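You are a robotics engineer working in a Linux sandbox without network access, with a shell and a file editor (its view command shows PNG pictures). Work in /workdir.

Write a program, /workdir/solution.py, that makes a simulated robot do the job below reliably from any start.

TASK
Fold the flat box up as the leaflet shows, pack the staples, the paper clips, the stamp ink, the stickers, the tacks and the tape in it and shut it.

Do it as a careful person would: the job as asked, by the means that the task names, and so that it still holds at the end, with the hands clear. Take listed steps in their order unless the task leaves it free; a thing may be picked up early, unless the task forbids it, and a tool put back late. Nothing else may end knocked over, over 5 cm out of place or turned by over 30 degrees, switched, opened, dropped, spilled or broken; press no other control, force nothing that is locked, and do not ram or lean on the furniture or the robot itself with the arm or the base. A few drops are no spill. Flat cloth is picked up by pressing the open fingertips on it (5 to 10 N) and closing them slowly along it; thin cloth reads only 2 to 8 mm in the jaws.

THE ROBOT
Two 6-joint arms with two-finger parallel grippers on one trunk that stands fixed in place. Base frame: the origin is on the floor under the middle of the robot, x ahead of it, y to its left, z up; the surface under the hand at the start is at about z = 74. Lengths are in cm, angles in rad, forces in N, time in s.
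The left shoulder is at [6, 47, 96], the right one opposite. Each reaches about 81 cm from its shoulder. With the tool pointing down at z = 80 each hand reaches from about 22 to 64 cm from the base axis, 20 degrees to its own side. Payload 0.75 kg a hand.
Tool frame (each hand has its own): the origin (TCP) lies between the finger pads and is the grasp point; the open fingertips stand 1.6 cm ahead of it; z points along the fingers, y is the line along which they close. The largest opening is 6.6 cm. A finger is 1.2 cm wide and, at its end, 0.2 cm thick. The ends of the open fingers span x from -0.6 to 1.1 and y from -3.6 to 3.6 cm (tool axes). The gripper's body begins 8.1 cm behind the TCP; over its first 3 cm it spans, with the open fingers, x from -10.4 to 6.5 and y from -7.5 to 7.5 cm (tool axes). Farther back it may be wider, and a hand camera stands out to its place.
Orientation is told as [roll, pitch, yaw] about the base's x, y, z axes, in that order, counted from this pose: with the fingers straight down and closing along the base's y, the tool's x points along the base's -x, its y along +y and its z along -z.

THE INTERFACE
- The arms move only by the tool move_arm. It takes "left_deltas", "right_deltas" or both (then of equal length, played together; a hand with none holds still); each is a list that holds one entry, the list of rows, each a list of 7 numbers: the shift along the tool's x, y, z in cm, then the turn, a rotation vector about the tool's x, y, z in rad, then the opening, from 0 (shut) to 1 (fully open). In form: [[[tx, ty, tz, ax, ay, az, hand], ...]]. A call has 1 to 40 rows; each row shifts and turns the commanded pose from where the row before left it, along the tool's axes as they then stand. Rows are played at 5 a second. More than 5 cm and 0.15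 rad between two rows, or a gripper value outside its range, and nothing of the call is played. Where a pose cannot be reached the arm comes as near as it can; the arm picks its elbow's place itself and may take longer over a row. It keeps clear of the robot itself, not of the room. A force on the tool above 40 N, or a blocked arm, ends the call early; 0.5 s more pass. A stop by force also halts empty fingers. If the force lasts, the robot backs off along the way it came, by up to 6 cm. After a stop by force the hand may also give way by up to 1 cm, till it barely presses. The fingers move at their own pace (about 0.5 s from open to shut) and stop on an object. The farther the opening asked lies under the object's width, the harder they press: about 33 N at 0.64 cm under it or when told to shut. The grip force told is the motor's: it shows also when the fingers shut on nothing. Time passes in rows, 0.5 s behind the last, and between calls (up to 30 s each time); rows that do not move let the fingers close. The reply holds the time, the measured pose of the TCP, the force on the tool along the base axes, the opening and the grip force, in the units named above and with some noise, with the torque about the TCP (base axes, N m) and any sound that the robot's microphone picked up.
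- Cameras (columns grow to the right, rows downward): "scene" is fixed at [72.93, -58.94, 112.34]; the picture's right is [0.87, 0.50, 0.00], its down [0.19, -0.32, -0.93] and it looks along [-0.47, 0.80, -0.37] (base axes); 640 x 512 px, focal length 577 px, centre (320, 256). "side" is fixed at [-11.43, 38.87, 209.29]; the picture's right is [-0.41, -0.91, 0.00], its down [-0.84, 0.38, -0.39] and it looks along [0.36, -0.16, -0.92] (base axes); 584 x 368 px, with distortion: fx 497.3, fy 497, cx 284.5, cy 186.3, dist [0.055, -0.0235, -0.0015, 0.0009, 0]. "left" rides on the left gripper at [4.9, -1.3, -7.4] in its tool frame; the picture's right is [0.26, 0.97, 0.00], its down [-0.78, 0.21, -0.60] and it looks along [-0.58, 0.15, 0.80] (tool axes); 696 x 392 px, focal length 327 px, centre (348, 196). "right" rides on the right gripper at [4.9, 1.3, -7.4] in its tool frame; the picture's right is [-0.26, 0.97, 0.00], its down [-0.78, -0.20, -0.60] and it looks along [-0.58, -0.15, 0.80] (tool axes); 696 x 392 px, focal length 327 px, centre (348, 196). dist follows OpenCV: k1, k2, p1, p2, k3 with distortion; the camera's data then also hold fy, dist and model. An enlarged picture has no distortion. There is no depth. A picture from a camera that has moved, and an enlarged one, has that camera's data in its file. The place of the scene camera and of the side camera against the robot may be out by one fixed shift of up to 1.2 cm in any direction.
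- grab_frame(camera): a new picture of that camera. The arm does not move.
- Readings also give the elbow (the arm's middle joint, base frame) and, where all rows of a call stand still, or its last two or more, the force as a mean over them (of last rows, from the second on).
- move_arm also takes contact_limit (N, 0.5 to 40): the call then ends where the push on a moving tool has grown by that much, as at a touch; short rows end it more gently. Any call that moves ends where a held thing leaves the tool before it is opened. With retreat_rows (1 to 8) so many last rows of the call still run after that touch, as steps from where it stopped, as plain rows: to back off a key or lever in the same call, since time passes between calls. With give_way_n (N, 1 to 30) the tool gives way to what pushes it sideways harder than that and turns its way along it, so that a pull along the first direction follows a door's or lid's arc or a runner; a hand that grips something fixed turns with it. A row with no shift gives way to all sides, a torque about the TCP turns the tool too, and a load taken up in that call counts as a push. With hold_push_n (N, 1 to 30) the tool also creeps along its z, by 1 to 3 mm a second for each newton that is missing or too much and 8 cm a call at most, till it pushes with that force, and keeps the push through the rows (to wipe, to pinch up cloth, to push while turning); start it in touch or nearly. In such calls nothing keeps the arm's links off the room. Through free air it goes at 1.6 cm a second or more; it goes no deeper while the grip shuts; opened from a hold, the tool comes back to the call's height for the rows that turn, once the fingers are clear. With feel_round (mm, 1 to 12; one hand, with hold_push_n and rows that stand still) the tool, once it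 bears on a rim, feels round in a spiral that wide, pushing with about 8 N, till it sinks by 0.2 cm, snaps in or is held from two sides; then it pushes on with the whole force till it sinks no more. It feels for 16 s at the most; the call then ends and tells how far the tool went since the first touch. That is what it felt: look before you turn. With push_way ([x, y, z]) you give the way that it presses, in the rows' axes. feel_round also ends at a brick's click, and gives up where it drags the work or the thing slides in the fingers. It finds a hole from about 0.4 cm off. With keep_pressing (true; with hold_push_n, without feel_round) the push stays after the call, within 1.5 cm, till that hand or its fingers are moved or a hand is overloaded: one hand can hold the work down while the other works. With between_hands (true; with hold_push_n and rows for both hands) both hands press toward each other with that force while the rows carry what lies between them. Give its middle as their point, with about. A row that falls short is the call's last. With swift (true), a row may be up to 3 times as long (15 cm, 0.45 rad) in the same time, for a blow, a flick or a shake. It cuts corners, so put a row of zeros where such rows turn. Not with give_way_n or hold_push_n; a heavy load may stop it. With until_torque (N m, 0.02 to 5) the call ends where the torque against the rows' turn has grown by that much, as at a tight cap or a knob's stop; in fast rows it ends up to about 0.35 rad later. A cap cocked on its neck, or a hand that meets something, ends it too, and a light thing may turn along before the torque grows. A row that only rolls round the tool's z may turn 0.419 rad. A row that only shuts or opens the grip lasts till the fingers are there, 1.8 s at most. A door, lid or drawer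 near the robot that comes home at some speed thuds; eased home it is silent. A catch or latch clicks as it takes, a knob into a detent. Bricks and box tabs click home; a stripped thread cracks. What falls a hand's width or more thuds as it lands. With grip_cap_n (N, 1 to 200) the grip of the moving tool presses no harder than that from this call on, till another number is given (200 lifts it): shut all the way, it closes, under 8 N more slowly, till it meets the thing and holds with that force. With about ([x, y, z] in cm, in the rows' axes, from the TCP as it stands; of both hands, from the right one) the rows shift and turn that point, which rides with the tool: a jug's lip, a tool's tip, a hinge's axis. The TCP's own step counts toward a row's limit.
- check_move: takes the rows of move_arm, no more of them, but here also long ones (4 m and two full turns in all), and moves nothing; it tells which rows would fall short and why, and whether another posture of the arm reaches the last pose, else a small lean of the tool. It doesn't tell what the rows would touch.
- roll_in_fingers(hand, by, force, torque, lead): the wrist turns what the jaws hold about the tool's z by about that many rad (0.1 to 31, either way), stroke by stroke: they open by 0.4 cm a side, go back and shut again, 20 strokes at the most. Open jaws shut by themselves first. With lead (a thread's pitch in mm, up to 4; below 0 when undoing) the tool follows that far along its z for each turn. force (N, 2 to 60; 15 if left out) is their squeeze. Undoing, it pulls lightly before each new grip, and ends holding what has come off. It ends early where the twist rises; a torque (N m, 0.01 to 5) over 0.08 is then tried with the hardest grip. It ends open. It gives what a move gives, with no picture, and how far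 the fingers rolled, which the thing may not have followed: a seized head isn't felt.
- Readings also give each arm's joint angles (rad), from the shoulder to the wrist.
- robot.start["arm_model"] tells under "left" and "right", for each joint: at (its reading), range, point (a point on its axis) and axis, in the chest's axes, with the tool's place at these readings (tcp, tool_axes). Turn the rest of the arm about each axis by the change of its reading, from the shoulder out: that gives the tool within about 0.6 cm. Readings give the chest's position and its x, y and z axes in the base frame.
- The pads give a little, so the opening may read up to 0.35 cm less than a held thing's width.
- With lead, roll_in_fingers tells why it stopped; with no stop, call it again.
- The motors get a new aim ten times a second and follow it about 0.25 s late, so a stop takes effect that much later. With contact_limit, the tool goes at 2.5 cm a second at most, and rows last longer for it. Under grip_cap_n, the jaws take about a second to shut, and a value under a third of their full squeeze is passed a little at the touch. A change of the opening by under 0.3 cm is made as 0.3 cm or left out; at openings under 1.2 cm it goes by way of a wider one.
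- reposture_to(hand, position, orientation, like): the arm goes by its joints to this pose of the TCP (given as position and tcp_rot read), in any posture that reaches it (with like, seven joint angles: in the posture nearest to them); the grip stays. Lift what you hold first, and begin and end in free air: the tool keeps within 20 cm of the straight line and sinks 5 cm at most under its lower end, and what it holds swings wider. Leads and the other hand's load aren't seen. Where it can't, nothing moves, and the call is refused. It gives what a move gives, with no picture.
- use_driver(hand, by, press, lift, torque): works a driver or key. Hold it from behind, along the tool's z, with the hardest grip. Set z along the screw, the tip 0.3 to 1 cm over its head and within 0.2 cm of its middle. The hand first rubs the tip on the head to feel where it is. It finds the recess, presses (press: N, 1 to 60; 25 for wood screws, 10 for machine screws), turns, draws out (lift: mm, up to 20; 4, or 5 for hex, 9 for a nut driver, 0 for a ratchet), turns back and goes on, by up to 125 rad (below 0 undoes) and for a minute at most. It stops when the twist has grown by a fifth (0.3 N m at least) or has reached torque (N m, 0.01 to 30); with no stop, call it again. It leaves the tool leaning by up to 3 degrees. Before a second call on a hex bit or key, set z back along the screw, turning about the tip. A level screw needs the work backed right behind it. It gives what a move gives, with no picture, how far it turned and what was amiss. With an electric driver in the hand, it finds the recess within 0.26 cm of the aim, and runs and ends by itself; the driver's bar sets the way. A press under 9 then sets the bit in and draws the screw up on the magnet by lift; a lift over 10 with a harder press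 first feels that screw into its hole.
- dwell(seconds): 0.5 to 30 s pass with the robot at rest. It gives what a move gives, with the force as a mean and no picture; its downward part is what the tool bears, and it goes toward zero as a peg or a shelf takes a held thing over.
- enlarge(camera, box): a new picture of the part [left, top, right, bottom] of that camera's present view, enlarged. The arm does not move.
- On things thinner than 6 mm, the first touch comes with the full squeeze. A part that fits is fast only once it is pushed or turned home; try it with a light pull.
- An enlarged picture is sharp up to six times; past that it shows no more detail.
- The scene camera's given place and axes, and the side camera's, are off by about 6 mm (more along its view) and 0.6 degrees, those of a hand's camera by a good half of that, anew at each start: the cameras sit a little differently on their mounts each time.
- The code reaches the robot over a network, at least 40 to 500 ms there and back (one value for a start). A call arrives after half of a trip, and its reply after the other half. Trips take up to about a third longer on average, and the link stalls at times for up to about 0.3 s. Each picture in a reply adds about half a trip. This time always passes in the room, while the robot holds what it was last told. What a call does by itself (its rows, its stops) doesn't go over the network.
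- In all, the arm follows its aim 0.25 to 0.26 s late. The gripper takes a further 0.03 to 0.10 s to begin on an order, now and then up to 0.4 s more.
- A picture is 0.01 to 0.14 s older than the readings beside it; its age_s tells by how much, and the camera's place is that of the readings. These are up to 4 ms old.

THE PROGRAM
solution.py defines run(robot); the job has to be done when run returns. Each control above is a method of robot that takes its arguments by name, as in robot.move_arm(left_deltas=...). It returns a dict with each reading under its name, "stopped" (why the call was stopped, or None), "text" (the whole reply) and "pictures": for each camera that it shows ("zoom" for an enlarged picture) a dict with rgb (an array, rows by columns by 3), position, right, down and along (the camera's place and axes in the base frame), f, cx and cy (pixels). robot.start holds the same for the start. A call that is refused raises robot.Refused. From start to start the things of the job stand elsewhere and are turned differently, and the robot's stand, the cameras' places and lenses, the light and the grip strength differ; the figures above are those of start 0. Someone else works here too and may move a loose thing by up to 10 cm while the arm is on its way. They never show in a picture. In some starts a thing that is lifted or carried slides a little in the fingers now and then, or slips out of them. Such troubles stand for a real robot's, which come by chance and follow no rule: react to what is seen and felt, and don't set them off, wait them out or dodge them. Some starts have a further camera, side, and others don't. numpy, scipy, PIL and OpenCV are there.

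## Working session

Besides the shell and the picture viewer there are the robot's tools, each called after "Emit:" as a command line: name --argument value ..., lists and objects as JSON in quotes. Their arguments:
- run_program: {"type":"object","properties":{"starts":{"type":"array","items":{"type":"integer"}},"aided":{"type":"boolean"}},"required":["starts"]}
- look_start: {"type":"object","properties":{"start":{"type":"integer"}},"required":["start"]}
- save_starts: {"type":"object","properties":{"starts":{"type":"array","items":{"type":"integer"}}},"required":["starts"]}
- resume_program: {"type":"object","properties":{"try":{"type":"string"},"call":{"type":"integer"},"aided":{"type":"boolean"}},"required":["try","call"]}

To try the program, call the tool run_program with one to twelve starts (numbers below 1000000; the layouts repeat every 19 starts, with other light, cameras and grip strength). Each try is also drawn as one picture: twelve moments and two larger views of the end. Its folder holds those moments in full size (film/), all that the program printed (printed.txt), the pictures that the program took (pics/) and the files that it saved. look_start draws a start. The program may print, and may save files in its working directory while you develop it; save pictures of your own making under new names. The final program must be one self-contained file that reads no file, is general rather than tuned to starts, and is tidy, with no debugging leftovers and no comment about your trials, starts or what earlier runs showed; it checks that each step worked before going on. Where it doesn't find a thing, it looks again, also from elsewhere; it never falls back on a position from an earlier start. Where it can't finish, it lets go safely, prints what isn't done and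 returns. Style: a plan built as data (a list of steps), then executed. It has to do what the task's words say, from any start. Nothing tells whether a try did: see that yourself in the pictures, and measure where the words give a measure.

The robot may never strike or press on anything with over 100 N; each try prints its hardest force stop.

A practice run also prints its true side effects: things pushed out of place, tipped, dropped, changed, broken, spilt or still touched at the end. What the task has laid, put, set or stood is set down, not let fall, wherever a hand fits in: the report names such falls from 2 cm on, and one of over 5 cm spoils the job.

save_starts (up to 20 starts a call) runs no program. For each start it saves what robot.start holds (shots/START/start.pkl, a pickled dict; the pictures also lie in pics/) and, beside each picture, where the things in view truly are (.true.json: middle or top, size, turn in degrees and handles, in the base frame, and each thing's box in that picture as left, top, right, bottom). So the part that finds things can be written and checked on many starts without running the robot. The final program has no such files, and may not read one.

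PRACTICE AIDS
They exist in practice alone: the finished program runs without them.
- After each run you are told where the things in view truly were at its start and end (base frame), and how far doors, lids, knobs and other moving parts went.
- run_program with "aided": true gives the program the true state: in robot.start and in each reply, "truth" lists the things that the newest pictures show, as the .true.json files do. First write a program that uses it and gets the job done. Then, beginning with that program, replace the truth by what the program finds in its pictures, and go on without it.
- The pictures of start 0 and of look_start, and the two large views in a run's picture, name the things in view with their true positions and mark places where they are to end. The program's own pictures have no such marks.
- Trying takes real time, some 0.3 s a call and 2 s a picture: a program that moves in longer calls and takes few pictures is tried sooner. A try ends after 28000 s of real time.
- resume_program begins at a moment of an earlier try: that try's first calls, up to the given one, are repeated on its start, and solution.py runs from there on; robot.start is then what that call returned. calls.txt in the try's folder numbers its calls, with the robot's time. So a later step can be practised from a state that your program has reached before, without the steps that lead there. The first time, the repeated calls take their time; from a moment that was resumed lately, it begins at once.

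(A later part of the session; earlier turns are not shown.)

Emit:
run_program --starts '[20,40,45,51,56,30,15,16,17,41]' --aided true

```text
start 20: the program ran to its end; ended at 1584 s after 970 calls; force stops 0; side effects: none; picture: runs/121_start20/film.png
truly, at the start (base frame, cm): flat box middle [38.9, 33.9, 74.1], turned -13.0 degrees; staples middle [49.3, -0.6, 75.3], turned 167.0 degrees; flat box inside top [39.0, 34.1, 74.3], turned -13.0 degrees; paper clips middle [40.8, 1.9, 75.4], turned 160.0 degrees; stamp ink middle [47.1, -8.0, 75.7], turned 166.0 degrees; stickers middle [38.6, -5.6, 75.3], turned 162.0 degrees; tacks middle [44.9, -15.5, 75.4], turned 169.0 degrees; tape middle [36.4, -13.0, 75.3], turned 161.0 degrees; flat box wall top middle [35.8, 20.0, 74.1], turned to -0.0 degrees (shut 90.0, open 0.0); flat box front wall middle [36.5, 22.9, 74.1], turned to -0.0 degrees (shut 90.0, open 0.0); flat box inner wall middle [35.2, 17.1, 74.1], turned to -0.0 degrees (shut 90.0, open 0.0); flat box right front ear middle [49.0, 20.2, 74.1], turned to -0.0 degrees (shut 90.0, open 0.0); flat box left front ear middle [24.0, 25.7, 74.1], turned to -0.0 degrees (shut 90.0, open 0.0); grey goods tray middle [42.8, -6.8, 74.6], turned 164.0 degrees; flat box right side middle [51.4, 31.1, 74.1], turned to 0.0 degrees (shut 90.0, open 0.0); flat box left side middle [26.4, 36.7, 74.1], turned to 0.0 degrees (shut 90.0, open 0.0)
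truly, at the end (base frame, cm): flat box middle [37.4, 17.1, 74.1], turned 3.0 degrees; staples middle [42.9, 14.5, 75.2], turned -177.0 degrees; paper clips middle [31.7, 14.2, 75.3], turned -178.0 degrees; stamp ink middle [37.0, 20.5, 75.6], turned -177.0 degrees; stickers middle [42.9, 20.0, 75.2], turned -177.0 degrees; tacks middle [31.3, 19.8, 75.3], turned -177.0 degrees; tape middle [37.4, 15.0, 75.2], turned 147.0 degrees; flat box left back ear middle [29.8, 25.1, 76.8], turned to 89.5 degrees (shut 90.0, open 0.0); flat box back wall middle [37.0, 25.9, 76.8], turned to 87.7 degrees (shut 90.0, open 0.0); flat box right back ear middle [44.3, 25.8, 76.8], turned to 89.5 degrees (shut 90.0, open 0.0); flat box lid middle [37.4, 17.8, 79.2], turned to 94.0 degrees (shut 90.0, open 0.0); flat box left lid wing middle [28.0, 17.1, 77.1], turned to 96.9 degrees (shut 90.0, open 0.0); flat box left side middle [27.3, 16.6, 76.8], turned to 89.8 degrees (shut 90.0, open 0.0); flat box right lid wing middle [47.0, 18.0, 77.1], turned to 94.2 degrees (shut 90.0, open 0.0); flat box right side middle [47.6, 17.6, 76.8], turned to 89.6 degrees (shut 90.0, open 0.0); flat box wall top middle [37.9, 8.8, 79.5], turned to 80.9 degrees (shut 90.0, open 0.0)
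truly, parts that move: flat box wall top turns from 90 (shut) to 0 (open) degrees: -0 at the start, -0 to 97.5 on the way, 80.9 at the end; flat box front wall turns from 90 (shut) to 0 (open) degrees: -0 at the start, -0.2 to 90.8 on the way, 89.5 at the end; flat box inner wall turns from 90 (shut) to 0 (open) degrees: -0 at the start, -0 to 109.8 on the way, 98.2 at the end; flat box right front ear turns from 90 (shut) to 0 (open) degrees: -0 at the start, -62.7 to 158.2 on the way, 89.6 at the end; flat box left front ear turns from 90 (shut) to 0 (open) degrees: -0 at the start, -27.1 to 152.3 on the way, 89.6 at the end; flat box right side turns from 90 (shut) to 0 (open) degrees: 0 at the start, 0 to 155.6 on the way, 89.6 at the end; flat box left side turns from 90 (shut) to 0 (open) degrees: 0 at the start, 0 to 146 on the way, 89.8 at the end; flat box left back ear turns from 90 (shut) to 0 (open) degrees: 0 at the start, -27 to 154.2 on the way, 89.5 at the end

start 40: the program ran to its end; ended at 1927 s after 1053 calls; force stops 0; side effects: none; picture: runs/121_start40/film.png
truly, at the start (base frame, cm): flat box middle [42.9, 16.9, 74.1], turned -11.0 degrees; staples middle [49.1, -31.4, 75.3], turned 63.0 degrees; flat box inside top [43.0, 17.1, 74.3], turned -11.0 degrees; paper clips middle [53.4, -23.8, 75.4], turned 56.0 degrees; stamp ink middle [42.3, -27.5, 75.7], turned 62.0 degrees; stickers middle [46.7, -19.9, 75.3], turned 58.0 degrees; tacks middle [35.5, -23.7, 75.4], turned 65.0 degrees; tape middle [39.9, -16.0, 75.3], turned 57.0 degrees; flat box wall top middle [40.3, 2.8, 74.1], turned to -0.0 degrees (shut 90.0, open 0.0); flat box front wall middle [40.9, 5.8, 74.1], turned to -0.0 degrees (shut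 90.0, open 0.0); flat box inner wall middle [39.8, 0.0, 74.1], turned to -0.0 degrees (shut 90.0, open 0.0); flat box left front ear middle [28.3, 8.2, 74.1], turned to -0.0 degrees (shut 90.0, open 0.0); grey goods tray middle [44.5, -23.7, 74.6], turned 60.0 degrees; flat box left side middle [30.3, 19.3, 74.1], turned to 0.0 degrees (shut 90.0, open 0.0); flat box right front ear middle [53.5, 3.5, 74.1], turned to -0.0 degrees (shut 90.0, open 0.0); flat box right side middle [55.5, 14.6, 74.1], turned to 0.0 degrees (shut 90.0, open 0.0)
truly, at the end (base frame, cm): flat box middle [40.5, 11.8, 74.1], turned 2.0 degrees; staples middle [46.0, 8.9, 75.2], turned -179.0 degrees; paper clips middle [35.7, 8.7, 75.3], turned -178.0 degrees; stamp ink middle [40.3, 15.4, 75.6], turned -179.0 degrees; stickers middle [45.9, 14.6, 75.2], turned 91.0 degrees; tacks middle [34.6, 14.5, 75.3], turned 2.0 degrees; tape middle [40.4, 9.5, 75.2], turned 72.0 degrees; grey goods tray middle [44.5, -23.7, 74.6], turned 60.0 degrees; flat box left back ear middle [33.0, 19.8, 76.8], turned to 89.5 degrees (shut 90.0, open 0.0); flat box back wall middle [40.2, 20.5, 76.8], turned to 87.7 degrees (shut 90.0, open 0.0); flat box right back ear middle [47.4, 20.4, 76.8], turned to 89.5 degrees (shut 90.0, open 0.0); flat box lid middle [40.5, 12.5, 79.2], turned to 94.2 degrees (shut 90.0, open 0.0); flat box left lid wing middle [31.1, 11.8, 77.1], turned to 96.4 degrees (shut 90.0, open 0.0); flat box left side middle [30.4, 11.4, 76.8], turned to 89.9 degrees (shut 90.0, open 0.0); flat box right lid wing middle [50.0, 12.5, 77.1], turned to 96.5 degrees (shut 90.0, open 0.0); flat box right side middle [50.7, 12.1, 76.8], turned to 89.8 degrees (shut 90.0, open 0.0)
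truly, parts that move: flat box wall top turns from 90 (shut) to 0 (open) degrees: -0 at the start, -0 to 103.9 on the way, 84.8 at the end; flat box front wall turns from 90 (shut) to 0 (open) degrees: -0 at the start, -0.4 to 90.6 on the way, 89.5 at the end; flat box inner wall turns from 90 (shut) to 0 (open) degrees: -0 at the start, -0 to 103.2 on the way, 94.4 at the end; flat box left front ear turns from 90 (shut) to 0 (open) degrees: -0 at the start, -28 to 152.2 on the way, 89.6 at the end; flat box left side turns from 90 (shut) to 0 (open) degrees: 0 at the start, 0 to 146.9 on the way, 89.9 at the end; flat box right front ear turns from 90 (shut) to 0 (open) degrees: -0 at the start, -78.8 to 154.4 on the way, 89.6 at the end; flat box right side turns from 90 (shut) to 0 (open) degrees: 0 at the start, 0 to 161.9 on the way, 89.8 at the end; flat box left back ear turns from 90 (shut) to 0 (open) degrees: 0 at the start, -27.9 to 150.6 on the way, 89.5 at the end

start 45: the program ran to its end; ended at 1911 s after 1177 calls; force stops 0; side effects: none; picture: runs/121_start45/film.png
truly, at the start (base frame, cm): flat box middle [26.5, 5.1, 74.1], turned 13.0 degrees; staples middle [35.6, -34.9, 75.3], turned 5.0 degrees; flat box inside top [26.5, 5.3, 74.3], turned 13.0 degrees; paper clips middle [44.4, -34.5, 75.4], turned -2.0 degrees; stamp ink middle [35.3, -27.1, 75.7], turned 4.0 degrees; stickers middle [44.1, -26.7, 75.3], turned 0.0 degrees; tacks middle [35.0, -19.3, 75.4], turned 7.0 degrees; tape middle [43.8, -18.9, 75.3], turned -1.0 degrees; grey goods tray middle [39.7, -26.9, 74.6], turned 2.0 degrees; flat box front wall middle [29.0, -5.9, 74.1], turned to -0.0 degrees (shut 90.0, open 0.0); flat box wall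 top middle [29.6, -8.8, 74.1], turned to -0.0 degrees (shut 90.0, open 0.0); flat box right side middle [39.0, 7.9, 74.1], turned to 0.0 degrees (shut 90.0, open 0.0); flat box inner wall middle [30.3, -11.7, 74.1], turned to -0.0 degrees (shut 90.0, open 0.0); flat box right front ear middle [41.5, -3.1, 74.1], turned to -0.0 degrees (shut 90.0, open 0.0); flat box left side middle [14.0, 2.3, 74.1], turned to 0.0 degrees (shut 90.0, open 0.0); flat box left front ear middle [16.5, -8.6, 74.1], turned to -0.0 degrees (shut 90.0, open 0.0)
truly, at the end (base frame, cm): flat box middle [36.1, 16.1, 74.1], turned 9.0 degrees; staples middle [41.6, 14.3, 75.2], turned 9.0 degrees; flat box inside top [36.1, 16.3, 74.3], turned 9.0 degrees; paper clips middle [31.0, 12.8, 75.3], turned 9.0 degrees; stamp ink middle [35.1, 19.4, 75.6], turned 9.0 degrees; stickers middle [41.3, 18.5, 75.2], turned 0.0 degrees; tacks middle [29.0, 17.3, 75.3], turned 7.0 degrees; tape middle [35.8, 14.0, 75.2], turned 32.0 degrees; flat box lid flap middle [32.2, 40.3, 88.7], turned to 60.1 degrees (shut 90.0, open 0.0); flat box lid middle [33.0, 35.4, 80.7], turned to 40.4 degrees (shut 90.0, open 0.0); flat box right lid wing middle [42.7, 35.7, 82.3], turned to 92.1 degrees (shut 90.0, open 0.0); flat box left lid wing middle [23.9, 32.6, 82.3], turned to 97.2 degrees (shut 90.0, open 0.0); grey goods tray middle [39.7, -26.9, 74.6], turned 2.0 degrees; flat box right back ear middle [42.0, 25.7, 76.9], turned to 85.7 degrees (shut 90.0, open 0.0); flat box back wall middle [34.3, 27.3, 74.4], turned to 6.2 degrees (shut 90.0, open 0.0); flat box left back ear middle [27.6, 23.3, 76.8], turned to 86.4 degrees (shut 90.0, open 0.0)
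truly, parts that move: flat box front wall turns from 90 (shut) to 0 (open) degrees: -0 at the start, -0.2 to 90.6 on the way, 89.5 at the end; flat box wall top turns from 90 (shut) to 0 (open) degrees: -0 at the start, -0 to 100 on the way, 80.1 at the end; flat box right side turns from 90 (shut) to 0 (open) degrees: 0 at the start, 0 to 146.2 on the way, 88.7 at the end; flat box inner wall turns from 90 (shut) to 0 (open) degrees: -0 at the start, -0.1 to 110.5 on the way, 99 at the end; flat box right front ear turns from 90 (shut) to 0 (open) degrees: -0 at the start, -22.8 to 153.8 on the way, 89.6 at the end; flat box left side turns from 90 (shut) to 0 (open) degrees: 0 at the start, 0 to 157.2 on the way, 89.2 at the end; flat box left front ear turns from 90 (shut) to 0 (open) degrees: -0 at the start, -68 to 155.2 on the way, 89.6 at the end; flat box lid turns from 90 (shut) to 0 (open) degrees: 0 at the start, -0.7 to 85.1 on the way, 40.4 at the end

start 51: the program ran to its end; ended at 1841 s after 1103 calls; force stops 0; side effects: none; picture: runs/121_start51/film.png
truly, at the start (base frame, cm): flat box middle [52.1, 32.0, 74.1], turned 21.0 degrees; staples middle [60.8, -20.0, 75.3], turned 78.0 degrees; flat box inside top [52.0, 32.1, 74.3], turned 21.0 degrees; paper clips middle [63.2, -11.6, 75.4], turned 71.0 degrees; stamp ink middle [53.3, -18.0, 75.7], turned 77.0 degrees; stickers middle [55.6, -9.5, 75.3], turned 73.0 degrees; tacks middle [45.8, -15.9, 75.4], turned 80.0 degrees; tape middle [48.1, -7.5, 75.3], turned 72.0 degrees; flat box left side middle [40.1, 27.4, 74.1], turned to 0.0 degrees (shut 90.0, open 0.0); flat box left front ear middle [44.2, 16.9, 74.1], turned to -0.0 degrees (shut 90.0, open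 0.0); flat box left back ear middle [36.1, 37.9, 74.1], turned to 0.0 degrees (shut 90.0, open 0.0); flat box front wall middle [56.2, 21.4, 74.1], turned to -0.0 degrees (shut 90.0, open 0.0); flat box wall top middle [57.2, 18.6, 74.1], turned to -0.0 degrees (shut 90.0, open 0.0); flat box inner wall middle [58.3, 15.8, 74.1], turned to -0.0 degrees (shut 90.0, open 0.0); flat box back wall middle [48.1, 42.5, 74.1], turned to -0.0 degrees (shut 90.0, open 0.0); flat box left lid wing middle [33.1, 48.7, 74.1], turned to 0.0 degrees (shut 90.0, open 0.0)
truly, at the end (base frame, cm): flat box middle [38.9, 16.9, 74.1], turned 4.0 degrees; staples middle [45.1, 14.2, 75.2], turned 3.0 degrees; flat box inside top [38.9, 17.1, 74.3], turned 4.0 degrees; paper clips middle [33.9, 14.1, 75.3], turned 4.0 degrees; stamp ink middle [39.0, 20.2, 75.6], turned 3.0 degrees; stickers middle [44.5, 19.7, 75.2], turned 4.0 degrees; tacks middle [32.8, 19.5, 75.3], turned -176.0 degrees; tape middle [39.1, 14.5, 75.2], turned -155.0 degrees; flat box back wall middle [38.4, 25.7, 76.8], turned to 87.8 degrees (shut 90.0, open 0.0); flat box left back ear middle [31.2, 24.8, 76.8], turned to 89.5 degrees (shut 90.0, open 0.0); flat box right back ear middle [45.6, 25.7, 76.8], turned to 89.5 degrees (shut 90.0, open 0.0); flat box lid middle [38.9, 17.6, 79.1], turned to 94.5 degrees (shut 90.0, open 0.0); flat box left lid wing middle [29.4, 16.7, 77.1], turned to 96.4 degrees (shut 90.0, open 0.0); flat box left side middle [28.8, 16.3, 76.8], turned to 89.7 degrees (shut 90.0, open 0.0); flat box right lid wing middle [48.4, 18.0, 77.0], turned to 94.9 degrees (shut 90.0, open 0.0); flat box right side middle [49.1, 17.6, 76.8], turned to 89.7 degrees (shut 90.0, open 0.0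)
truly, parts that move: flat box left side turns from 90 (shut) to 0 (open) degrees: 0 at the start, 0 to 157.5 on the way, 89.7 at the end; flat box left front ear turns from 90 (shut) to 0 (open) degrees: -0 at the start, -69.1 to 156.3 on the way, 89.6 at the end; flat box left back ear turns from 90 (shut) to 0 (open) degrees: 0 at the start, -69 to 158.8 on the way, 89.5 at the end; flat box front wall turns from 90 (shut) to 0 (open) degrees: -0 at the start, -0.2 to 90.5 on the way, 89.5 at the end; flat box wall top turns from 90 (shut) to 0 (open) degrees: -0 at the start, -0.1 to 103 on the way, 80.7 at the end; flat box inner wall turns from 90 (shut) to 0 (open) degrees: -0 at the start, -0 to 110 on the way, 98.4 at the end; flat box back wall turns from 90 (shut) to 0 (open) degrees: -0 at the start, -0.9 to 90.5 on the way, 87.8 at the end; flat box left lid wing turns from 90 (shut) to 0 (open) degrees: 0 at the start, 0 to 164.3 on the way, 96.4 at the end

start 56: the program ran to its end; ended at 682 s after 376 calls; force stops 0; side effects: flat box is still touched; flat box left dust is still touched; picture: runs/121_start56/film.png
truly, at the start (base frame, cm): flat box middle [47.1, 18.3, 74.1], turned -6.0 degrees; staples middle [69.9, -18.8, 75.3], turned 125.0 degrees; flat box inside top [47.1, 18.5, 74.3], turned -6.0 degrees; paper clips middle [65.2, -11.4, 75.4], turned 118.0 degrees; stamp ink middle [63.4, -23.0, 75.7], turned 124.0 degrees; stickers middle [58.6, -15.6, 75.3], turned 120.0 degrees; tacks middle [56.8, -27.2, 75.4], turned 127.0 degrees; tape middle [52.1, -19.8, 75.3], turned 119.0 degrees; grey goods tray middle [61.0, -19.3, 74.6], turned 122.0 degrees; flat box inner wall middle [45.4, 1.2, 74.1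], turned to -0.0 degrees (shut 90.0, open 0.0); flat box left front ear middle [33.3, 8.4, 74.1], turned to -0.0 degrees (shut 90.0, open 0.0); flat box wall top middle [45.7, 4.1, 74.1], turned to -0.0 degrees (shut 90.0, open 0.0); flat box left side middle [34.4, 19.6, 74.1], turned to 0.0 degrees (shut 90.0, open 0.0); flat box front wall middle [46.0, 7.1, 74.1], turned to -0.0 degrees (shut 90.0, open 0.0); flat box left back ear middle [35.5, 30.8, 74.1], turned to 0.0 degrees (shut 90.0, open 0.0); flat box right front ear middle [58.8, 5.9, 74.1], turned to -0.0 degrees (shut 90.0, open 0.0)
truly, at the end (base frame, cm): flat box middle [35.7, 46.7, 110.3], turned 43.0 degrees; staples middle [69.9, -18.8, 75.3], turned 125.0 degrees; flat box inside top [35.6, 46.6, 110.5], turned 43.0 degrees; paper clips middle [65.2, -11.4, 75.4], turned 118.0 degrees; stamp ink middle [63.4, -23.0, 75.7], turned 124.0 degrees; stickers middle [58.6, -15.6, 75.3], turned 120.0 degrees; tacks middle [56.8, -27.2, 75.4], turned 127.0 degrees; tape middle [52.1, -19.8, 75.3], turned 119.0 degrees; flat box left side middle [30.5, 39.6, 103.8], turned to 79.8 degrees (shut 90.0, open 0.0); flat box left front ear middle [40.3, 36.8, 99.0], turned to -0.5 degrees (shut 90.0, open 0.0); flat box left back ear middle [20.7, 42.5, 108.6], turned to -0.3 degrees (shut 90.0, open 0.0); flat box front wall middle [45.6, 43.9, 105.5], turned to 0.1 degrees (shut 90.0, open 0.0); flat box back wall middle [25.9, 49.7, 115.1], turned to -2.5 degrees (shut 90.0, open 0.0); flat box wall top middle [48.2, 43.1, 104.2], turned to -0.0 degrees (shut 90.0, open 0.0); flat box right side middle [40.9, 49.1, 119.3], turned to 86.8 degrees (shut 90.0, open 0.0); flat box inner wall middle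 [50.7, 42.4, 103.0], turned to 0.1 degrees (shut 90.0, open 0.0)
truly, parts that move: flat box inner wall turns from 90 (shut) to 0 (open) degrees: -0 at the start, -0 to 0.1 on the way, 0.1 at the end; flat box left front ear turns from 90 (shut) to 0 (open) degrees: -0 at the start, -12.9 to 0.1 on the way, -0.5 at the end; flat box wall top turns from 90 (shut) to 0 (open) degrees: -0 at the start, -0.1 to -0 on the way, -0 at the end; flat box left side turns from 90 (shut) to 0 (open) degrees: 0 at the start, 0 to 141.3 on the way, 79.8 at the end; flat box front wall turns from 90 (shut) to 0 (open) degrees: -0 at the start, -0 to 0.4 on the way, 0.1 at the end; flat box left back ear turns from 90 (shut) to 0 (open) degrees: 0 at the start, -12.8 to 0.4 on the way, -0.3 at the end; flat box right front ear turns from 90 (shut) to 0 (open) degrees: -0 at the start, -26.4 to 0.3 on the way, -8.9 at the end; flat box left lid wing turns from 90 (shut) to 0 (open) degrees: 0 at the start, 0 to 0.2 on the way, 0.2 at the end

start 30: the program ran to its end; ended at 1665 s after 1039 calls; force stops 0; side effects: none; picture: runs/121_start30/film.png
truly, at the start (base frame, cm): flat box middle [42.7, 23.6, 74.1], turned -3.0 degrees; staples middle [33.3, -20.1, 75.3], turned -22.0 degrees; flat box inside top [42.7, 23.8, 74.3], turned -3.0 degrees; paper clips middle [41.3, -23.9, 75.4], turned -29.0 degrees; stamp ink middle [36.6, -13.1, 75.7], turned -23.0 degrees; stickers middle [44.6, -16.8, 75.3], turned -27.0 degrees; tacks middle [39.9, -6.0, 75.4], turned -20.0 degrees; tape middle [47.9, -9.7, 75.3], turned -28.0 degrees; grey goods tray middle [40.6, -14.9, 74.6], turned -25.0 degrees; flat box left front ear middle [29.3, 13.0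, 74.1], turned to -0.0 degrees (shut 90.0, open 0.0); flat box left side middle [29.9, 24.3, 74.1], turned to 0.0 degrees (shut 90.0, open 0.0); flat box front wall middle [42.1, 12.3, 74.1], turned to -0.0 degrees (shut 90.0, open 0.0); flat box wall top middle [41.9, 9.3, 74.1], turned to -0.0 degrees (shut 90.0, open 0.0); flat box inner wall middle [41.8, 6.4, 74.1], turned to -0.0 degrees (shut 90.0, open 0.0); flat box left back ear middle [30.5, 35.5, 74.1], turned to 0.0 degrees (shut 90.0, open 0.0); flat box right front ear middle [54.9, 11.7, 74.1], turned to -0.0 degrees (shut 90.0, open 0.0)
truly, at the end (base frame, cm): flat box middle [36.8, 17.7, 74.1], turned 1.0 degrees; staples middle [42.3, 14.9, 75.2], turned 1.0 degrees; stamp ink middle [36.7, 21.1, 75.6], turned 1.0 degrees; stickers middle [43.1, 20.3, 75.2], turned 1.0 degrees; tacks middle [31.1, 20.6, 75.3], turned -178.0 degrees; tape middle [37.0, 15.5, 75.2], turned 23.0 degrees; flat box left back ear middle [29.5, 26.0, 76.8], turned to 89.5 degrees (shut 90.0, open 0.0); flat box back wall middle [36.7, 26.5, 76.8], turned to 87.8 degrees (shut 90.0, open 0.0); flat box right back ear middle [44.0, 26.2, 76.8], turned to 89.7 degrees (shut 90.0, open 0.0); flat box lid middle [36.8, 18.5, 79.1], turned to 94.5 degrees (shut 90.0, open 0.0); grey goods tray middle [40.6, -15.0, 74.6], turned -25.0 degrees; flat box left lid wing middle [27.3, 18.1, 77.1], turned to 95.2 degrees (shut 90.0, open 0.0); flat box left side middle [26.7, 17.6, 76.8], turned to 90.3 degrees (shut 90.0, open 0.0); flat box right lid wing middle [46.3, 18.3, 77.1], turned to 97.0 degrees (shut 90.0, open 0.0); flat box right side middle [47.0, 17.9, 76.8], turned to 89.7 degrees (shut 90.0, open 0.0); flat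 box wall top middle [37.0, 9.4, 79.5], turned to 80.6 degrees (shut 90.0, open 0.0)
truly, parts that move: flat box left front ear turns from 90 (shut) to 0 (open) degrees: -0 at the start, -61.1 to 152.2 on the way, 89.6 at the end; flat box left side turns from 90 (shut) to 0 (open) degrees: 0 at the start, 0 to 155.8 on the way, 90.3 at the end; flat box front wall turns from 90 (shut) to 0 (open) degrees: -0 at the start, -1.2 to 90.5 on the way, 89.5 at the end; flat box wall top turns from 90 (shut) to 0 (open) degrees: -0 at the start, -0.1 to 96.9 on the way, 80.6 at the end; flat box inner wall turns from 90 (shut) to 0 (open) degrees: -0 at the start, -0 to 107.8 on the way, 98.5 at the end; flat box left back ear turns from 90 (shut) to 0 (open) degrees: 0 at the start, -61 to 154.9 on the way, 89.5 at the end; flat box right front ear turns from 90 (shut) to 0 (open) degrees: -0 at the start, -26.8 to 156.1 on the way, 89.6 at the end; flat box back wall turns from 90 (shut) to 0 (open) degrees: -0 at the start, -0.8 to 90.5 on the way, 87.8 at the end

start 15: the program ran to its end; ended at 1593 s after 1046 calls; force stops 0; side effects: none; picture: runs/121_start15/film.png
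truly, at the start (base frame, cm): flat box middle [31.6, 28.4, 74.1], turned -8.0 degrees; staples middle [48.9, -12.4, 75.3], turned 115.0 degrees; flat box inside top [31.6, 28.5, 74.3], turned -8.0 degrees; paper clips middle [45.6, -4.2, 75.4], turned 108.0 degrees; stamp ink middle [41.7, -15.3, 75.7], turned 114.0 degrees; stickers middle [38.4, -7.2, 75.3], turned 110.0 degrees; tacks middle [34.5, -18.3, 75.4], turned 117.0 degrees; tape middle [31.1, -10.1, 75.3], turned 109.0 degrees; flat box front wall middle [30.0, 17.1, 74.1], turned to -0.0 degrees (shut 90.0, open 0.0); flat box right front ear middle [42.6, 15.4, 74.1], turned to -0.0 degrees (shut 90.0, open 0.0); flat box wall top middle [29.5, 14.2, 74.1], turned to -0.0 degrees (shut 90.0, open 0.0); flat box right side middle [44.3, 26.5, 74.1], turned to 0.0 degrees (shut 90.0, open 0.0); flat box inner wall middle [29.1, 11.3, 74.1], turned to -0.0 degrees (shut 90.0, open 0.0); flat box left front ear middle [17.3, 19.0, 74.1], turned to -0.0 degrees (shut 90.0, open 0.0); flat box back wall middle [33.2, 39.6, 74.1], turned to -0.0 degrees (shut 90.0, open 0.0); flat box right back ear middle [45.8, 37.7, 74.1], turned to 0.0 degrees (shut 90.0, open 0.0)
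truly, at the end (base frame, cm): flat box middle [39.2, 12.4, 74.1], turned 6.0 degrees; staples middle [45.4, 10.1, 75.2], turned -174.0 degrees; flat box inside top [39.2, 12.5, 74.3], turned 6.0 degrees; paper clips middle [34.5, 9.2, 75.3], turned 6.0 degrees; stamp ink middle [39.2, 15.7, 75.6], turned -173.0 degrees; stickers middle [44.9, 15.5, 75.2], turned 6.0 degrees; tacks middle [32.4, 14.9, 75.3], turned -173.0 degrees; tape middle [39.9, 9.8, 75.2], turned 174.0 degrees; flat box back wall middle [38.2, 21.1, 76.8], turned to 87.8 degrees (shut 90.0, open 0.0); flat box left back ear middle [31.1, 19.9, 76.8], turned to 89.5 degrees (shut 90.0, open 0.0); flat box right back ear middle [45.4, 21.5, 76.8], turned to 89.5 degrees (shut 90.0, open 0.0); grey goods tray middle [40.0, -11.2, 74.6], turned 112.0 degrees; flat box lid middle [39.1, 13.1, 79.1], turned to 94.5 degrees (shut 90.0, open 0.0); flat box left lid wing middle [29.7, 11.8, 77.1], turned to 96.3 degrees (shut 90.0, open 0.0); flat box leaflet middle [64.3, 31.9, 87.3], turned -94.0 degrees; flat box left side middle [29.1, 11.3, 76.8], turned to 91.0 degrees (shut 90.0, open 0.0)
truly, parts that move: flat box front wall turns from 90 (shut) to 0 (open) degrees: -0 at the start, -0.2 to 90.5 on the way, 89.5 at the end; flat box right front ear turns from 90 (shut) to 0 (open) degrees: -0 at the start, -55.2 to 152.8 on the way, 89.6 at the end; flat box wall top turns from 90 (shut) to 0 (open) degrees: -0 at the start, -0.1 to 97 on the way, 80.5 at the end; flat box right side turns from 90 (shut) to 0 (open) degrees: 0 at the start, 0 to 153.9 on the way, 89.7 at the end; flat box inner wall turns from 90 (shut) to 0 (open) degrees: -0 at the start, -0 to 110 on the way, 98.6 at the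 end; flat box left front ear turns from 90 (shut) to 0 (open) degrees: -0 at the start, -47.9 to 156.9 on the way, 89.6 at the end; flat box back wall turns from 90 (shut) to 0 (open) degrees: -0 at the start, -0.8 to 90.5 on the way, 87.8 at the end; flat box right back ear turns from 90 (shut) to 0 (open) degrees: 0 at the start, -55.2 to 154.9 on the way, 89.5 at the end

start 16: the program ran to its end; ended at 1531 s after 989 calls; force stops 0; side effects: none; picture: runs/121_start16/film.png
truly, at the start (base frame, cm): flat box middle [37.1, 32.8, 74.1], turned -4.0 degrees; staples middle [42.0, -15.7, 75.3], turned 62.0 degrees; flat box inside top [37.2, 33.0, 74.3], turned -4.0 degrees; paper clips middle [46.6, -8.2, 75.4], turned 55.0 degrees; stamp ink middle [35.4, -11.7, 75.7], turned 61.0 degrees; stickers middle [40.0, -4.2, 75.3], turned 57.0 degrees; tacks middle [28.7, -7.6, 75.4], turned 64.0 degrees; tape middle [33.3, -0.1, 75.3], turned 56.0 degrees; flat box right side middle [49.9, 32.0, 74.1], turned to 0.0 degrees (shut 90.0, open 0.0); flat box leaflet middle [65.3, 31.0, 87.3], turned -90.0 degrees; grey goods tray middle [37.7, -7.9, 74.6], turned 59.0 degrees; flat box right front ear middle [49.2, 20.7, 74.1], turned to -0.0 degrees (shut 90.0, open 0.0); flat box front wall middle [36.4, 21.5, 74.1], turned to -0.0 degrees (shut 90.0, open 0.0); flat box right back ear middle [50.7, 43.2, 74.1], turned to 0.0 degrees (shut 90.0, open 0.0); flat box back wall middle [37.9, 44.1, 74.1], turned to -0.0 degrees (shut 90.0, open 0.0); flat box wall top middle [36.2, 18.5, 74.1], turned to -0.0 degrees (shut 90.0, open 0.0)
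truly, at the end (base frame, cm): flat box middle [37.9, 16.8, 74.1], turned 9.0 degrees; staples middle [43.6, 14.7, 75.2], turned 10.0 degrees; flat box inside top [37.8, 16.9, 74.3], turned 9.0 degrees; paper clips middle [32.8, 13.5, 75.3], turned 10.0 degrees; stamp ink middle [37.2, 19.9, 75.6], turned 9.0 degrees; stickers middle [44.0, 20.0, 75.2], turned 99.0 degrees; tacks middle [31.4, 18.8, 75.3], turned 10.0 degrees; tape middle [38.1, 14.6, 75.2], turned 38.0 degrees; flat box back wall middle [36.5, 25.4, 76.8], turned to 87.8 degrees (shut 90.0, open 0.0); flat box left back ear middle [29.4, 23.9, 76.8], turned to 89.6 degrees (shut 90.0, open 0.0); flat box lid middle [37.8, 17.5, 79.1], turned to 94.5 degrees (shut 90.0, open 0.0); flat box left lid wing middle [28.4, 15.7, 77.0], turned to 95.0 degrees (shut 90.0, open 0.0); flat box left side middle [27.8, 15.2, 76.8], turned to 89.7 degrees (shut 90.0, open 0.0); flat box right lid wing middle [47.2, 18.7, 77.0], turned to 94.8 degrees (shut 90.0, open 0.0); flat box right side middle [47.9, 18.4, 76.8], turned to 89.7 degrees (shut 90.0, open 0.0); grey goods tray middle [37.7, -7.9, 74.6], turned 59.0 degrees
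truly, parts that move: flat box right side turns from 90 (shut) to 0 (open) degrees: 0 at the start, 0 to 151.8 on the way, 89.7 at the end; flat box right front ear turns from 90 (shut) to 0 (open) degrees: -0 at the start, -48.2 to 154.1 on the way, 89.6 at the end; flat box front wall turns from 90 (shut) to 0 (open) degrees: -0 at the start, -0.2 to 90.6 on the way, 89.5 at the end; flat box right back ear turns from 90 (shut) to 0 (open) degrees: 0 at the start, -48.2 to 151.2 on the way, 89.7 at the end; flat box back wall turns from 90 (shut) to 0 (open) degrees: -0 at the start, -1 to 90.5 on the way, 87.8 at the end; flat box wall top turns from 90 (shut) to 0 (open) degrees: -0 at the start, -0.1 to 99 on the way, 82.5 at the end; flat box inner wall turns from 90 (shut) to 0 (open) degrees: -0 at the start, -0 to 108.8 on the way, 96.7 at the end; flat box left side turns from 90 (shut) to 0 (open) degrees: 0 at the start, 0 to 155.5 on the way, 89.7 at the end

start 17: the program ran to its end; ended at 1769 s after 1104 calls; force stops 4, the hardest at 40 N; side effects: none; picture: runs/121_start17/film.png
truly, at the start (base frame, cm): flat box middle [27.4, 29.0, 74.1], turned -6.0 degrees; staples middle [47.7, -10.3, 75.3], turned 97.0 degrees; flat box inside top [27.4, 29.2, 74.3], turned -6.0 degrees; paper clips middle [47.1, -1.5, 75.4], turned 90.0 degrees; stamp ink middle [39.9, -10.8, 75.7], turned 96.0 degrees; stickers middle [39.3, -2.1, 75.3], turned 92.0 degrees; tacks middle [32.1, -11.4, 75.4], turned 99.0 degrees; tape middle [31.5, -2.6, 75.3], turned 91.0 degrees; flat box right side middle [40.1, 27.7, 74.1], turned to 0.0 degrees (shut 90.0, open 0.0); flat box right front ear middle [38.9, 16.5, 74.1], turned to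 -0.0 degrees (shut 90.0, open 0.0); grey goods tray middle [39.6, -6.5, 74.6], turned 94.0 degrees; flat box front wall middle [26.2, 17.8, 74.1], turned to -0.0 degrees (shut 90.0, open 0.0); flat box leaflet middle [59.5, 31.0, 87.3], turned -93.0 degrees; flat box wall top middle [25.9, 14.8, 74.1], turned to -0.0 degrees (shut 90.0, open 0.0); flat box inner wall middle [25.6, 11.9, 74.1], turned to -0.0 degrees (shut 90.0, open 0.0); flat box right back ear middle [41.3, 38.9, 74.1], turned to 0.0 degrees (shut 90.0, open 0.0)
truly, at the end (base frame, cm): flat box middle [37.6, 19.2, 74.1], turned 7.0 degrees; staples middle [43.1, 17.0, 75.2], turned 8.0 degrees; flat box inside top [37.6, 19.4, 74.3], turned 7.0 degrees; paper clips middle [32.8, 15.9, 75.3], turned 8.0 degrees; stamp ink middle [36.9, 22.5, 75.6], turned 8.0 degrees; stickers middle [43.1, 22.5, 75.2], turned -172.0 degrees; tacks middle [31.8, 21.5, 75.3], turned 8.0 degrees; tape middle [38.1, 17.0, 75.2], turned -153.0 degrees; flat box back wall middle [36.5, 27.9, 76.8], turned to 87.8 degrees (shut 90.0, open 0.0); flat box left back ear middle [29.4, 26.6, 76.8], turned to 89.5 degrees (shut 90.0, open 0.0); flat box right back ear middle [43.8, 28.4, 76.8], turned to 89.6 degrees (shut 90.0, open 0.0); flat box lid middle [37.5, 19.9, 79.1], turned to 94.5 degrees (shut 90.0, open 0.0); flat box left lid wing middle [28.1, 18.5, 77.1], turned to 96.2 degrees (shut 90.0, open 0.0); flat box left side middle [27.5, 18.0, 76.8], turned to 89.7 degrees (shut 90.0, open 0.0); flat box leaflet middle [59.5, 31.0, 87.3], turned -93.0 degrees; flat box right lid wing middle [46.9, 20.8, 77.1], turned to 96.6 degrees (shut 90.0, open 0.0)
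truly, parts that move: flat box right side turns from 90 (shut) to 0 (open) degrees: 0 at the start, 0 to 153.2 on the way, 89.2 at the end; flat box right front ear turns from 90 (shut) to 0 (open) degrees: -0 at the start, -53 to 155.8 on the way, 89.6 at the end; flat box front wall turns from 90 (shut) to 0 (open) degrees: -0 at the start, -0.2 to 90.5 on the way, 89.5 at the end; flat box wall top turns from 90 (shut) to 0 (open) degrees: -0 at the start, -0.4 to 97.5 on the way, 80.4 at the end; flat box inner wall turns from 90 (shut) to 0 (open) degrees: -0 at the start, -0.1 to 109.8 on the way, 98.7 at the end; flat box right back ear turns from 90 (shut) to 0 (open) degrees: 0 at the start, -52.9 to 154.7 on the way, 89.6 at the end; flat box back wall turns from 90 (shut) to 0 (open) degrees: -0 at the start, -0.6 to 90.5 on the way, 87.8 at the end; flat box left side turns from 90 (shut) to 0 (open) degrees: 0 at the start, 0 to 152.3 on the way, 89.7 at the end

start 41: the program ran to its end; ended at 1773 s after 1078 calls; force stops 0; side effects: none; picture: runs/121_start41/film.png
truly, at the start (base frame, cm): flat box middle [31.6, 20.8, 74.1], turned -1.0 degrees; staples middle [37.9, -10.6, 75.3], turned -121.0 degrees; flat box inside top [31.6, 20.9, 74.3], turned -1.0 degrees; paper clips middle [33.0, -17.9, 75.4], turned -128.0 degrees; stamp ink middle [44.4, -15.0, 75.7], turned -122.0 degrees; stickers middle [39.5, -22.2, 75.3], turned -126.0 degrees; tacks middle [50.9, -19.3, 75.4], turned -119.0 degrees; tape middle [45.9, -26.6, 75.3], turned -127.0 degrees; grey goods tray middle [41.9, -18.6, 74.6], turned -124.0 degrees; flat box wall top middle [31.4, 6.5, 74.1], turned to -0.0 degrees (shut 90.0, open 0.0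); flat box front wall middle [31.5, 9.5, 74.1], turned to -0.0 degrees (shut 90.0, open 0.0); flat box inner wall middle [31.4, 3.5, 74.1], turned to -0.0 degrees (shut 90.0, open 0.0); flat box right front ear middle [44.3, 9.4, 74.1], turned to -0.0 degrees (shut 90.0, open 0.0); flat box left front ear middle [18.7, 9.7, 74.1], turned to -0.0 degrees (shut 90.0, open 0.0); flat box right side middle [44.4, 20.6, 74.1], turned to 0.0 degrees (shut 90.0, open 0.0); flat box left side middle [18.8, 20.9, 74.1], turned to 0.0 degrees (shut 90.0, open 0.0)
truly, at the end (base frame, cm): flat box middle [38.3, 16.3, 74.1], turned 2.0 degrees; staples middle [43.5, 13.5, 75.2], turned 1.0 degrees; flat box inside top [38.3, 16.5, 74.3], turned 2.0 degrees; paper clips middle [32.8, 13.6, 75.3], turned -179.0 degrees; stamp ink middle [38.1, 19.8, 75.6], turned -178.0 degrees; stickers middle [44.0, 19.5, 75.2], turned -88.0 degrees; tacks middle [32.2, 19.3, 75.3], turned -178.0 degrees; tape middle [38.6, 14.1, 75.2], turned -131.0 degrees; flat box left back ear middle [30.8, 24.4, 76.8], turned to 89.5 degrees (shut 90.0, open 0.0); flat box back wall middle [38.0, 25.1, 76.8], turned to 87.8 degrees (shut 90.0, open 0.0); grey goods tray middle [41.9, -18.6, 74.6], turned -124.0 degrees; flat box lid middle [38.2, 17.0, 79.1], turned to 94.5 degrees (shut 90.0, open 0.0); flat box left lid wing middle [28.9, 16.5, 77.1], turned to 98.5 degrees (shut 90.0, open 0.0); flat box left side middle [28.1, 16.0, 76.8], turned to 89.8 degrees (shut 90.0, open 0.0); flat box right lid wing middle [47.7, 17.0, 77.1], turned to 97.5 degrees (shut 90.0, open 0.0); flat box right side middle [48.4, 16.6, 76.8], turned to 89.7 degrees (shut 90.0, open 0.0)
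truly, parts that move: flat box wall top turns from 90 (shut) to 0 (open) degrees: -0 at the start, -0.1 to 97.3 on the way, 80.1 at the end; flat box front wall turns from 90 (shut) to 0 (open) degrees: -0 at the start, -0.2 to 91.2 on the way, 89.6 at the end; flat box inner wall turns from 90 (shut) to 0 (open) degrees: -0 at the start, -0 to 109.8 on the way, 99 at the end; flat box right front ear turns from 90 (shut) to 0 (open) degrees: -0 at the start, -33.7 to 156.3 on the way, 89.6 at the end; flat box left front ear turns from 90 (shut) to 0 (open) degrees: -0 at the start, -27.9 to 153.5 on the way, 89.6 at the end; flat box right side turns from 90 (shut) to 0 (open) degrees: 0 at the start, 0 to 149.7 on the way, 89.7 at the end; flat box left side turns from 90 (shut) to 0 (open) degrees: 0 at the start, 0 to 146.9 on the way, 89.8 at the end; flat box back wall turns from 90 (shut) to 0 (open) degrees: -0 at the start, -1.2 to 90.5 on the way, 87.8 at the end
```

```bash
cd /workdir && cat sumry.sh && ./sumry.sh 121 | cut -c1-400
```

```text
#!/bin/bash
# usage: sumry.sh runnumber -> troubles and outcome per start
for d in /workdir/runs/$1_*; do echo "== $(basename $d) $(grep -c . $d/log.txt) $(tail -2 $d/log.txt | tr '\n' ' ' | tail -c 130)"; awk '/^#/{s=$1" "$2" "$3" "$4} /TROUBLE/{print "   ",s,$0}' $d/log.txt | cut -c1-140 | head -${2:-4}; grep -o '<<#[0-9]* [^>]*\(force\|thud\|reach\)[^>]*>>' $d/log.txt | cut -c1-110 | head -3; done
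== 121_start15 133 ALL DONE t 1592.6 
    #399 roll inner wall/0   !! TROUBLE the right hand was stopped on its way
<<#428 right hand out of reach, : row 9 (row 9: the arm can't take that pose from this posture; short by 2.2 c
== 121_start16 120 ALL DONE t 1531.1 
== 121_start17 148 ALL DONE t 1768.7 
<<#100 stopped in row 4 (left hand): the force on the tool passed its limit at 40 N >>
<<#109 stopped in row 2 (left hand): the force on the tool passed its limit at 40 N >>
<<#140 stopped in row 3 (left hand): the force on the tool passed its limit at 40 N >>
== 121_start20 113 ALL DONE t 1583.5 
== 121_start30 122 ALL DONE t 1665.2 
<<#585 left hand out of reach, : row 3 (row 3: the arm is stretched; short by 0.6 cm and 0.0 rad)>>
== 121_start40 119 ALL DONE t 1927.2 
== 121_start41 129 ALL DONE t 1772.8 
== 121_start45 136 FAILED stand the back wall up with the lid it did not come about t 1910.9 
== 121_start51 127 ALL DONE t 1841.2 
    #751 pack stamp ink/0   !! TROUBLE the right hand was stopped on its way
    #919 pack tacks/1 37.9,19.1,5   !! TROUBLE the thing is not between the fingers as it was seen
<<#773 right hand out of reach, : row 1 (row 1: the arm can't take that pose from this posture; short by 0.0 c
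== 121_start56 47 FAILED raise the left side the box is not seen clearly t 682.1 
    #271 left side/2 44.2,42.1,-10   !! TROUBLE the box is not seen clearly
    #271 left side/2 44.2,42.1,-10   !! TROUBLE the box is not seen clearly
    #271 left side/2 44.2,42.1,-10   !! TROUBLE the box is not seen clearly
    #271 left side/2 44.2,42.1,-10   !! TROUBLE the box is not seen clearly
```

```bash
cd /workdir && tail -n 22 runs/121_start56/log.txt | cut -c1-900; echo ------; tail -n 22 runs/121_start45/log.txt | cut -c1-600
```

```text
#229 left side/0 44.1,42.3,-10 err=0.5,0.1,0.1 LS=0(0) | dz 0.0 o=6.5 F=29 a=0 h=0.5 | shut o=5.5 F=20 a=0 h=0.5 23 25 24 | tilt 51 o=4.9 F=22 a=52 h=0.2 7 | back o=6.6 F=7 a=25 h=0.2
..
#248 left side/1 43.9,42.2,-11 err=0.5,0.1,0.1 LS=23(25) | dz -0.0 o=6.6 F=29 a=25 h=0.3 | shut o=5.6 F=23 a=25 h=0.7 20 23 27 26 | tilt 80 o=4.2 F=25 a=83 h=0.7 6 | back o=6.6 F=6 a=45 h=0.7
...
#271 left side/2 44.2,42.1,-10 err=0.3,0.1,0.0 LS=45(45) | dz 0.1 o=6.6 F=15 a=45 h=0.3 23 23 28 0 | over 154 o=1.4 F=0 a=140 h=0.4 | held o=1.4 F=-0 a=140 h=0.5 -0 | back o=5.4 F=-0 a=88 h=1.2
[0.07 2.69][0.12 1.02][0.23 0.84][0.08 1.90][0.07 2.32][0.09 2.30]
  !! TROUBLE the box is not seen clearly
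[0.30 2.33][0.14 2.73][0.05 2.81][0.11 1.93][0.09 2.40][0.13 1.50]
  !! TROUBLE the box is not seen clearly
[0.11 2.41][0.06 3.78][0.18 2.78][0.11 2.23][0.07 1.55][0.14 1.31]
  !! TROUBLE the box is not seen clearly
[0.09 2.50][0.08 2.62][0.09 2.66][0.13 1.44][0.13 1.60][0.07 2.10]
  !! TROUBLE the box is not seen clearly
[0.09 2.40][0.06 2.77][0.17 2.82][0.12 2.26][0.11 1.90][0.14 1.43]
  !! TROUBLE the box is not seen clearly
[0.10 2.37][0.11 2.65][0.08 2.64][0.15 1.37][0.12 1.65][0.12 1.72]
  !! TROUBLE the box is not seen clearly
[0.09 2.74][0.06 3.78][0.17 2.79][0.15 1.21][0.13 2.08][0.15 1.15]
  !! TROUBLE the box is not seen clearly

FAILED raise the left side the box is not seen clearly
t 682.1
------
#933 pack stickers/1 34.0,26.6,-9 err=0.1,0.3,0.1 good=[27.5 -1.  74. ] 0  e=[0.3 0.1] 1 [ 0.96S ] [ 0.95S ] 
#955 pack stickers/2 34.0,26.6,-9 err=0.1,0.3,-0.0 good=[39.6 28.7 74.3] 169  e=[0.  0.2] -1  @955 .[ 0.91S ] 
#960 pack tacks/0 34.0,26.6,-9 err=0.1,0.3,-0.2 good=[ 35.3 -19.5  74.4] 6  e=[ 0.2 -0.1] -1 [ 0.93S ] [ 0.96S ] 
#983 pack tacks/1 34.0,26.6,-9 err=0.1,0.3,0.2 good=[27.8 -1.2 74. ] 0  e=[0.3 0. ] 0 [ 0.95S ] [ 0.95S ] 
#1007 pack tacks/2 34.0,26.6,-9 err=0.1,0.3,0.0 good=[28.3 30.9 74.3] 169  e=[0.1 0.2] -1  @1007 .
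#1009 pack tape/0 34.0,26.5,-9 good=[ 44.4 -19.2  74.4] 21  e=[ 0.5 -0.1] 22 [ 0.94S ] [ 0.96S ] 
#1034 pack tape/1 34.0,26.5,-9 good=[27.3 -0.9 74. ] 9  e=[0.3 0.2] -24 [ 0.97S ] [ 0.94S ] 
#1058 pack tape/2 34.0,26.5,-9 good=[33.1 24.8 74.3] 174  e=[0.1 0.2] -20  @1058 ..
#1062 left lid wing/0 34.0,26.4,-9 LW=93(97)  @1062 
#1062 right lid wing/0 34.0,26.4,-9 RW=89(92)  @1062 
#1062 stand back wall/0 34.0,26.4,-9 BW=0(0) LID=0(-0) 
  slide [33.95 26.38 -9.2 ] -> [35.45 17.38 12.8 ] margin -inf -> 2.0
..
#1075 stand back wall/0 35.6,17.4,12 err=0.3,-0.0,0.1 BW=0(0) LID=0(-0) 
   lifted 20.0,16.3 F=1,-1 o=3.5 db=-0.0,-0.8,3 RW=92 IW=99 FLAP=60 ...
#1107 stand back wall/1 36.1,16.6,11 BW=7(4) LID=26(28) RBE=75(86) 
   lifted 20.1,16.2 F=1,-1 o=3.5   ...[0.99 0.22]
#1141 stand back wall/2 36.1,16.7,11 err=-0.0,0.3,0.4 BW=8 LID=22(22) RBE=75(86) 
   lifted 20.0,16.2 F=0,-1 o=3.5  FLAP=57 ...
#1173 stand back wall/3 36.5,16.2,9 err=0.2,0.3,0.6 BW=6(6) LID=42(40) RBE=75(86) 
FAILED stand the back wall up with the lid it did not come about
t 1910.9
```

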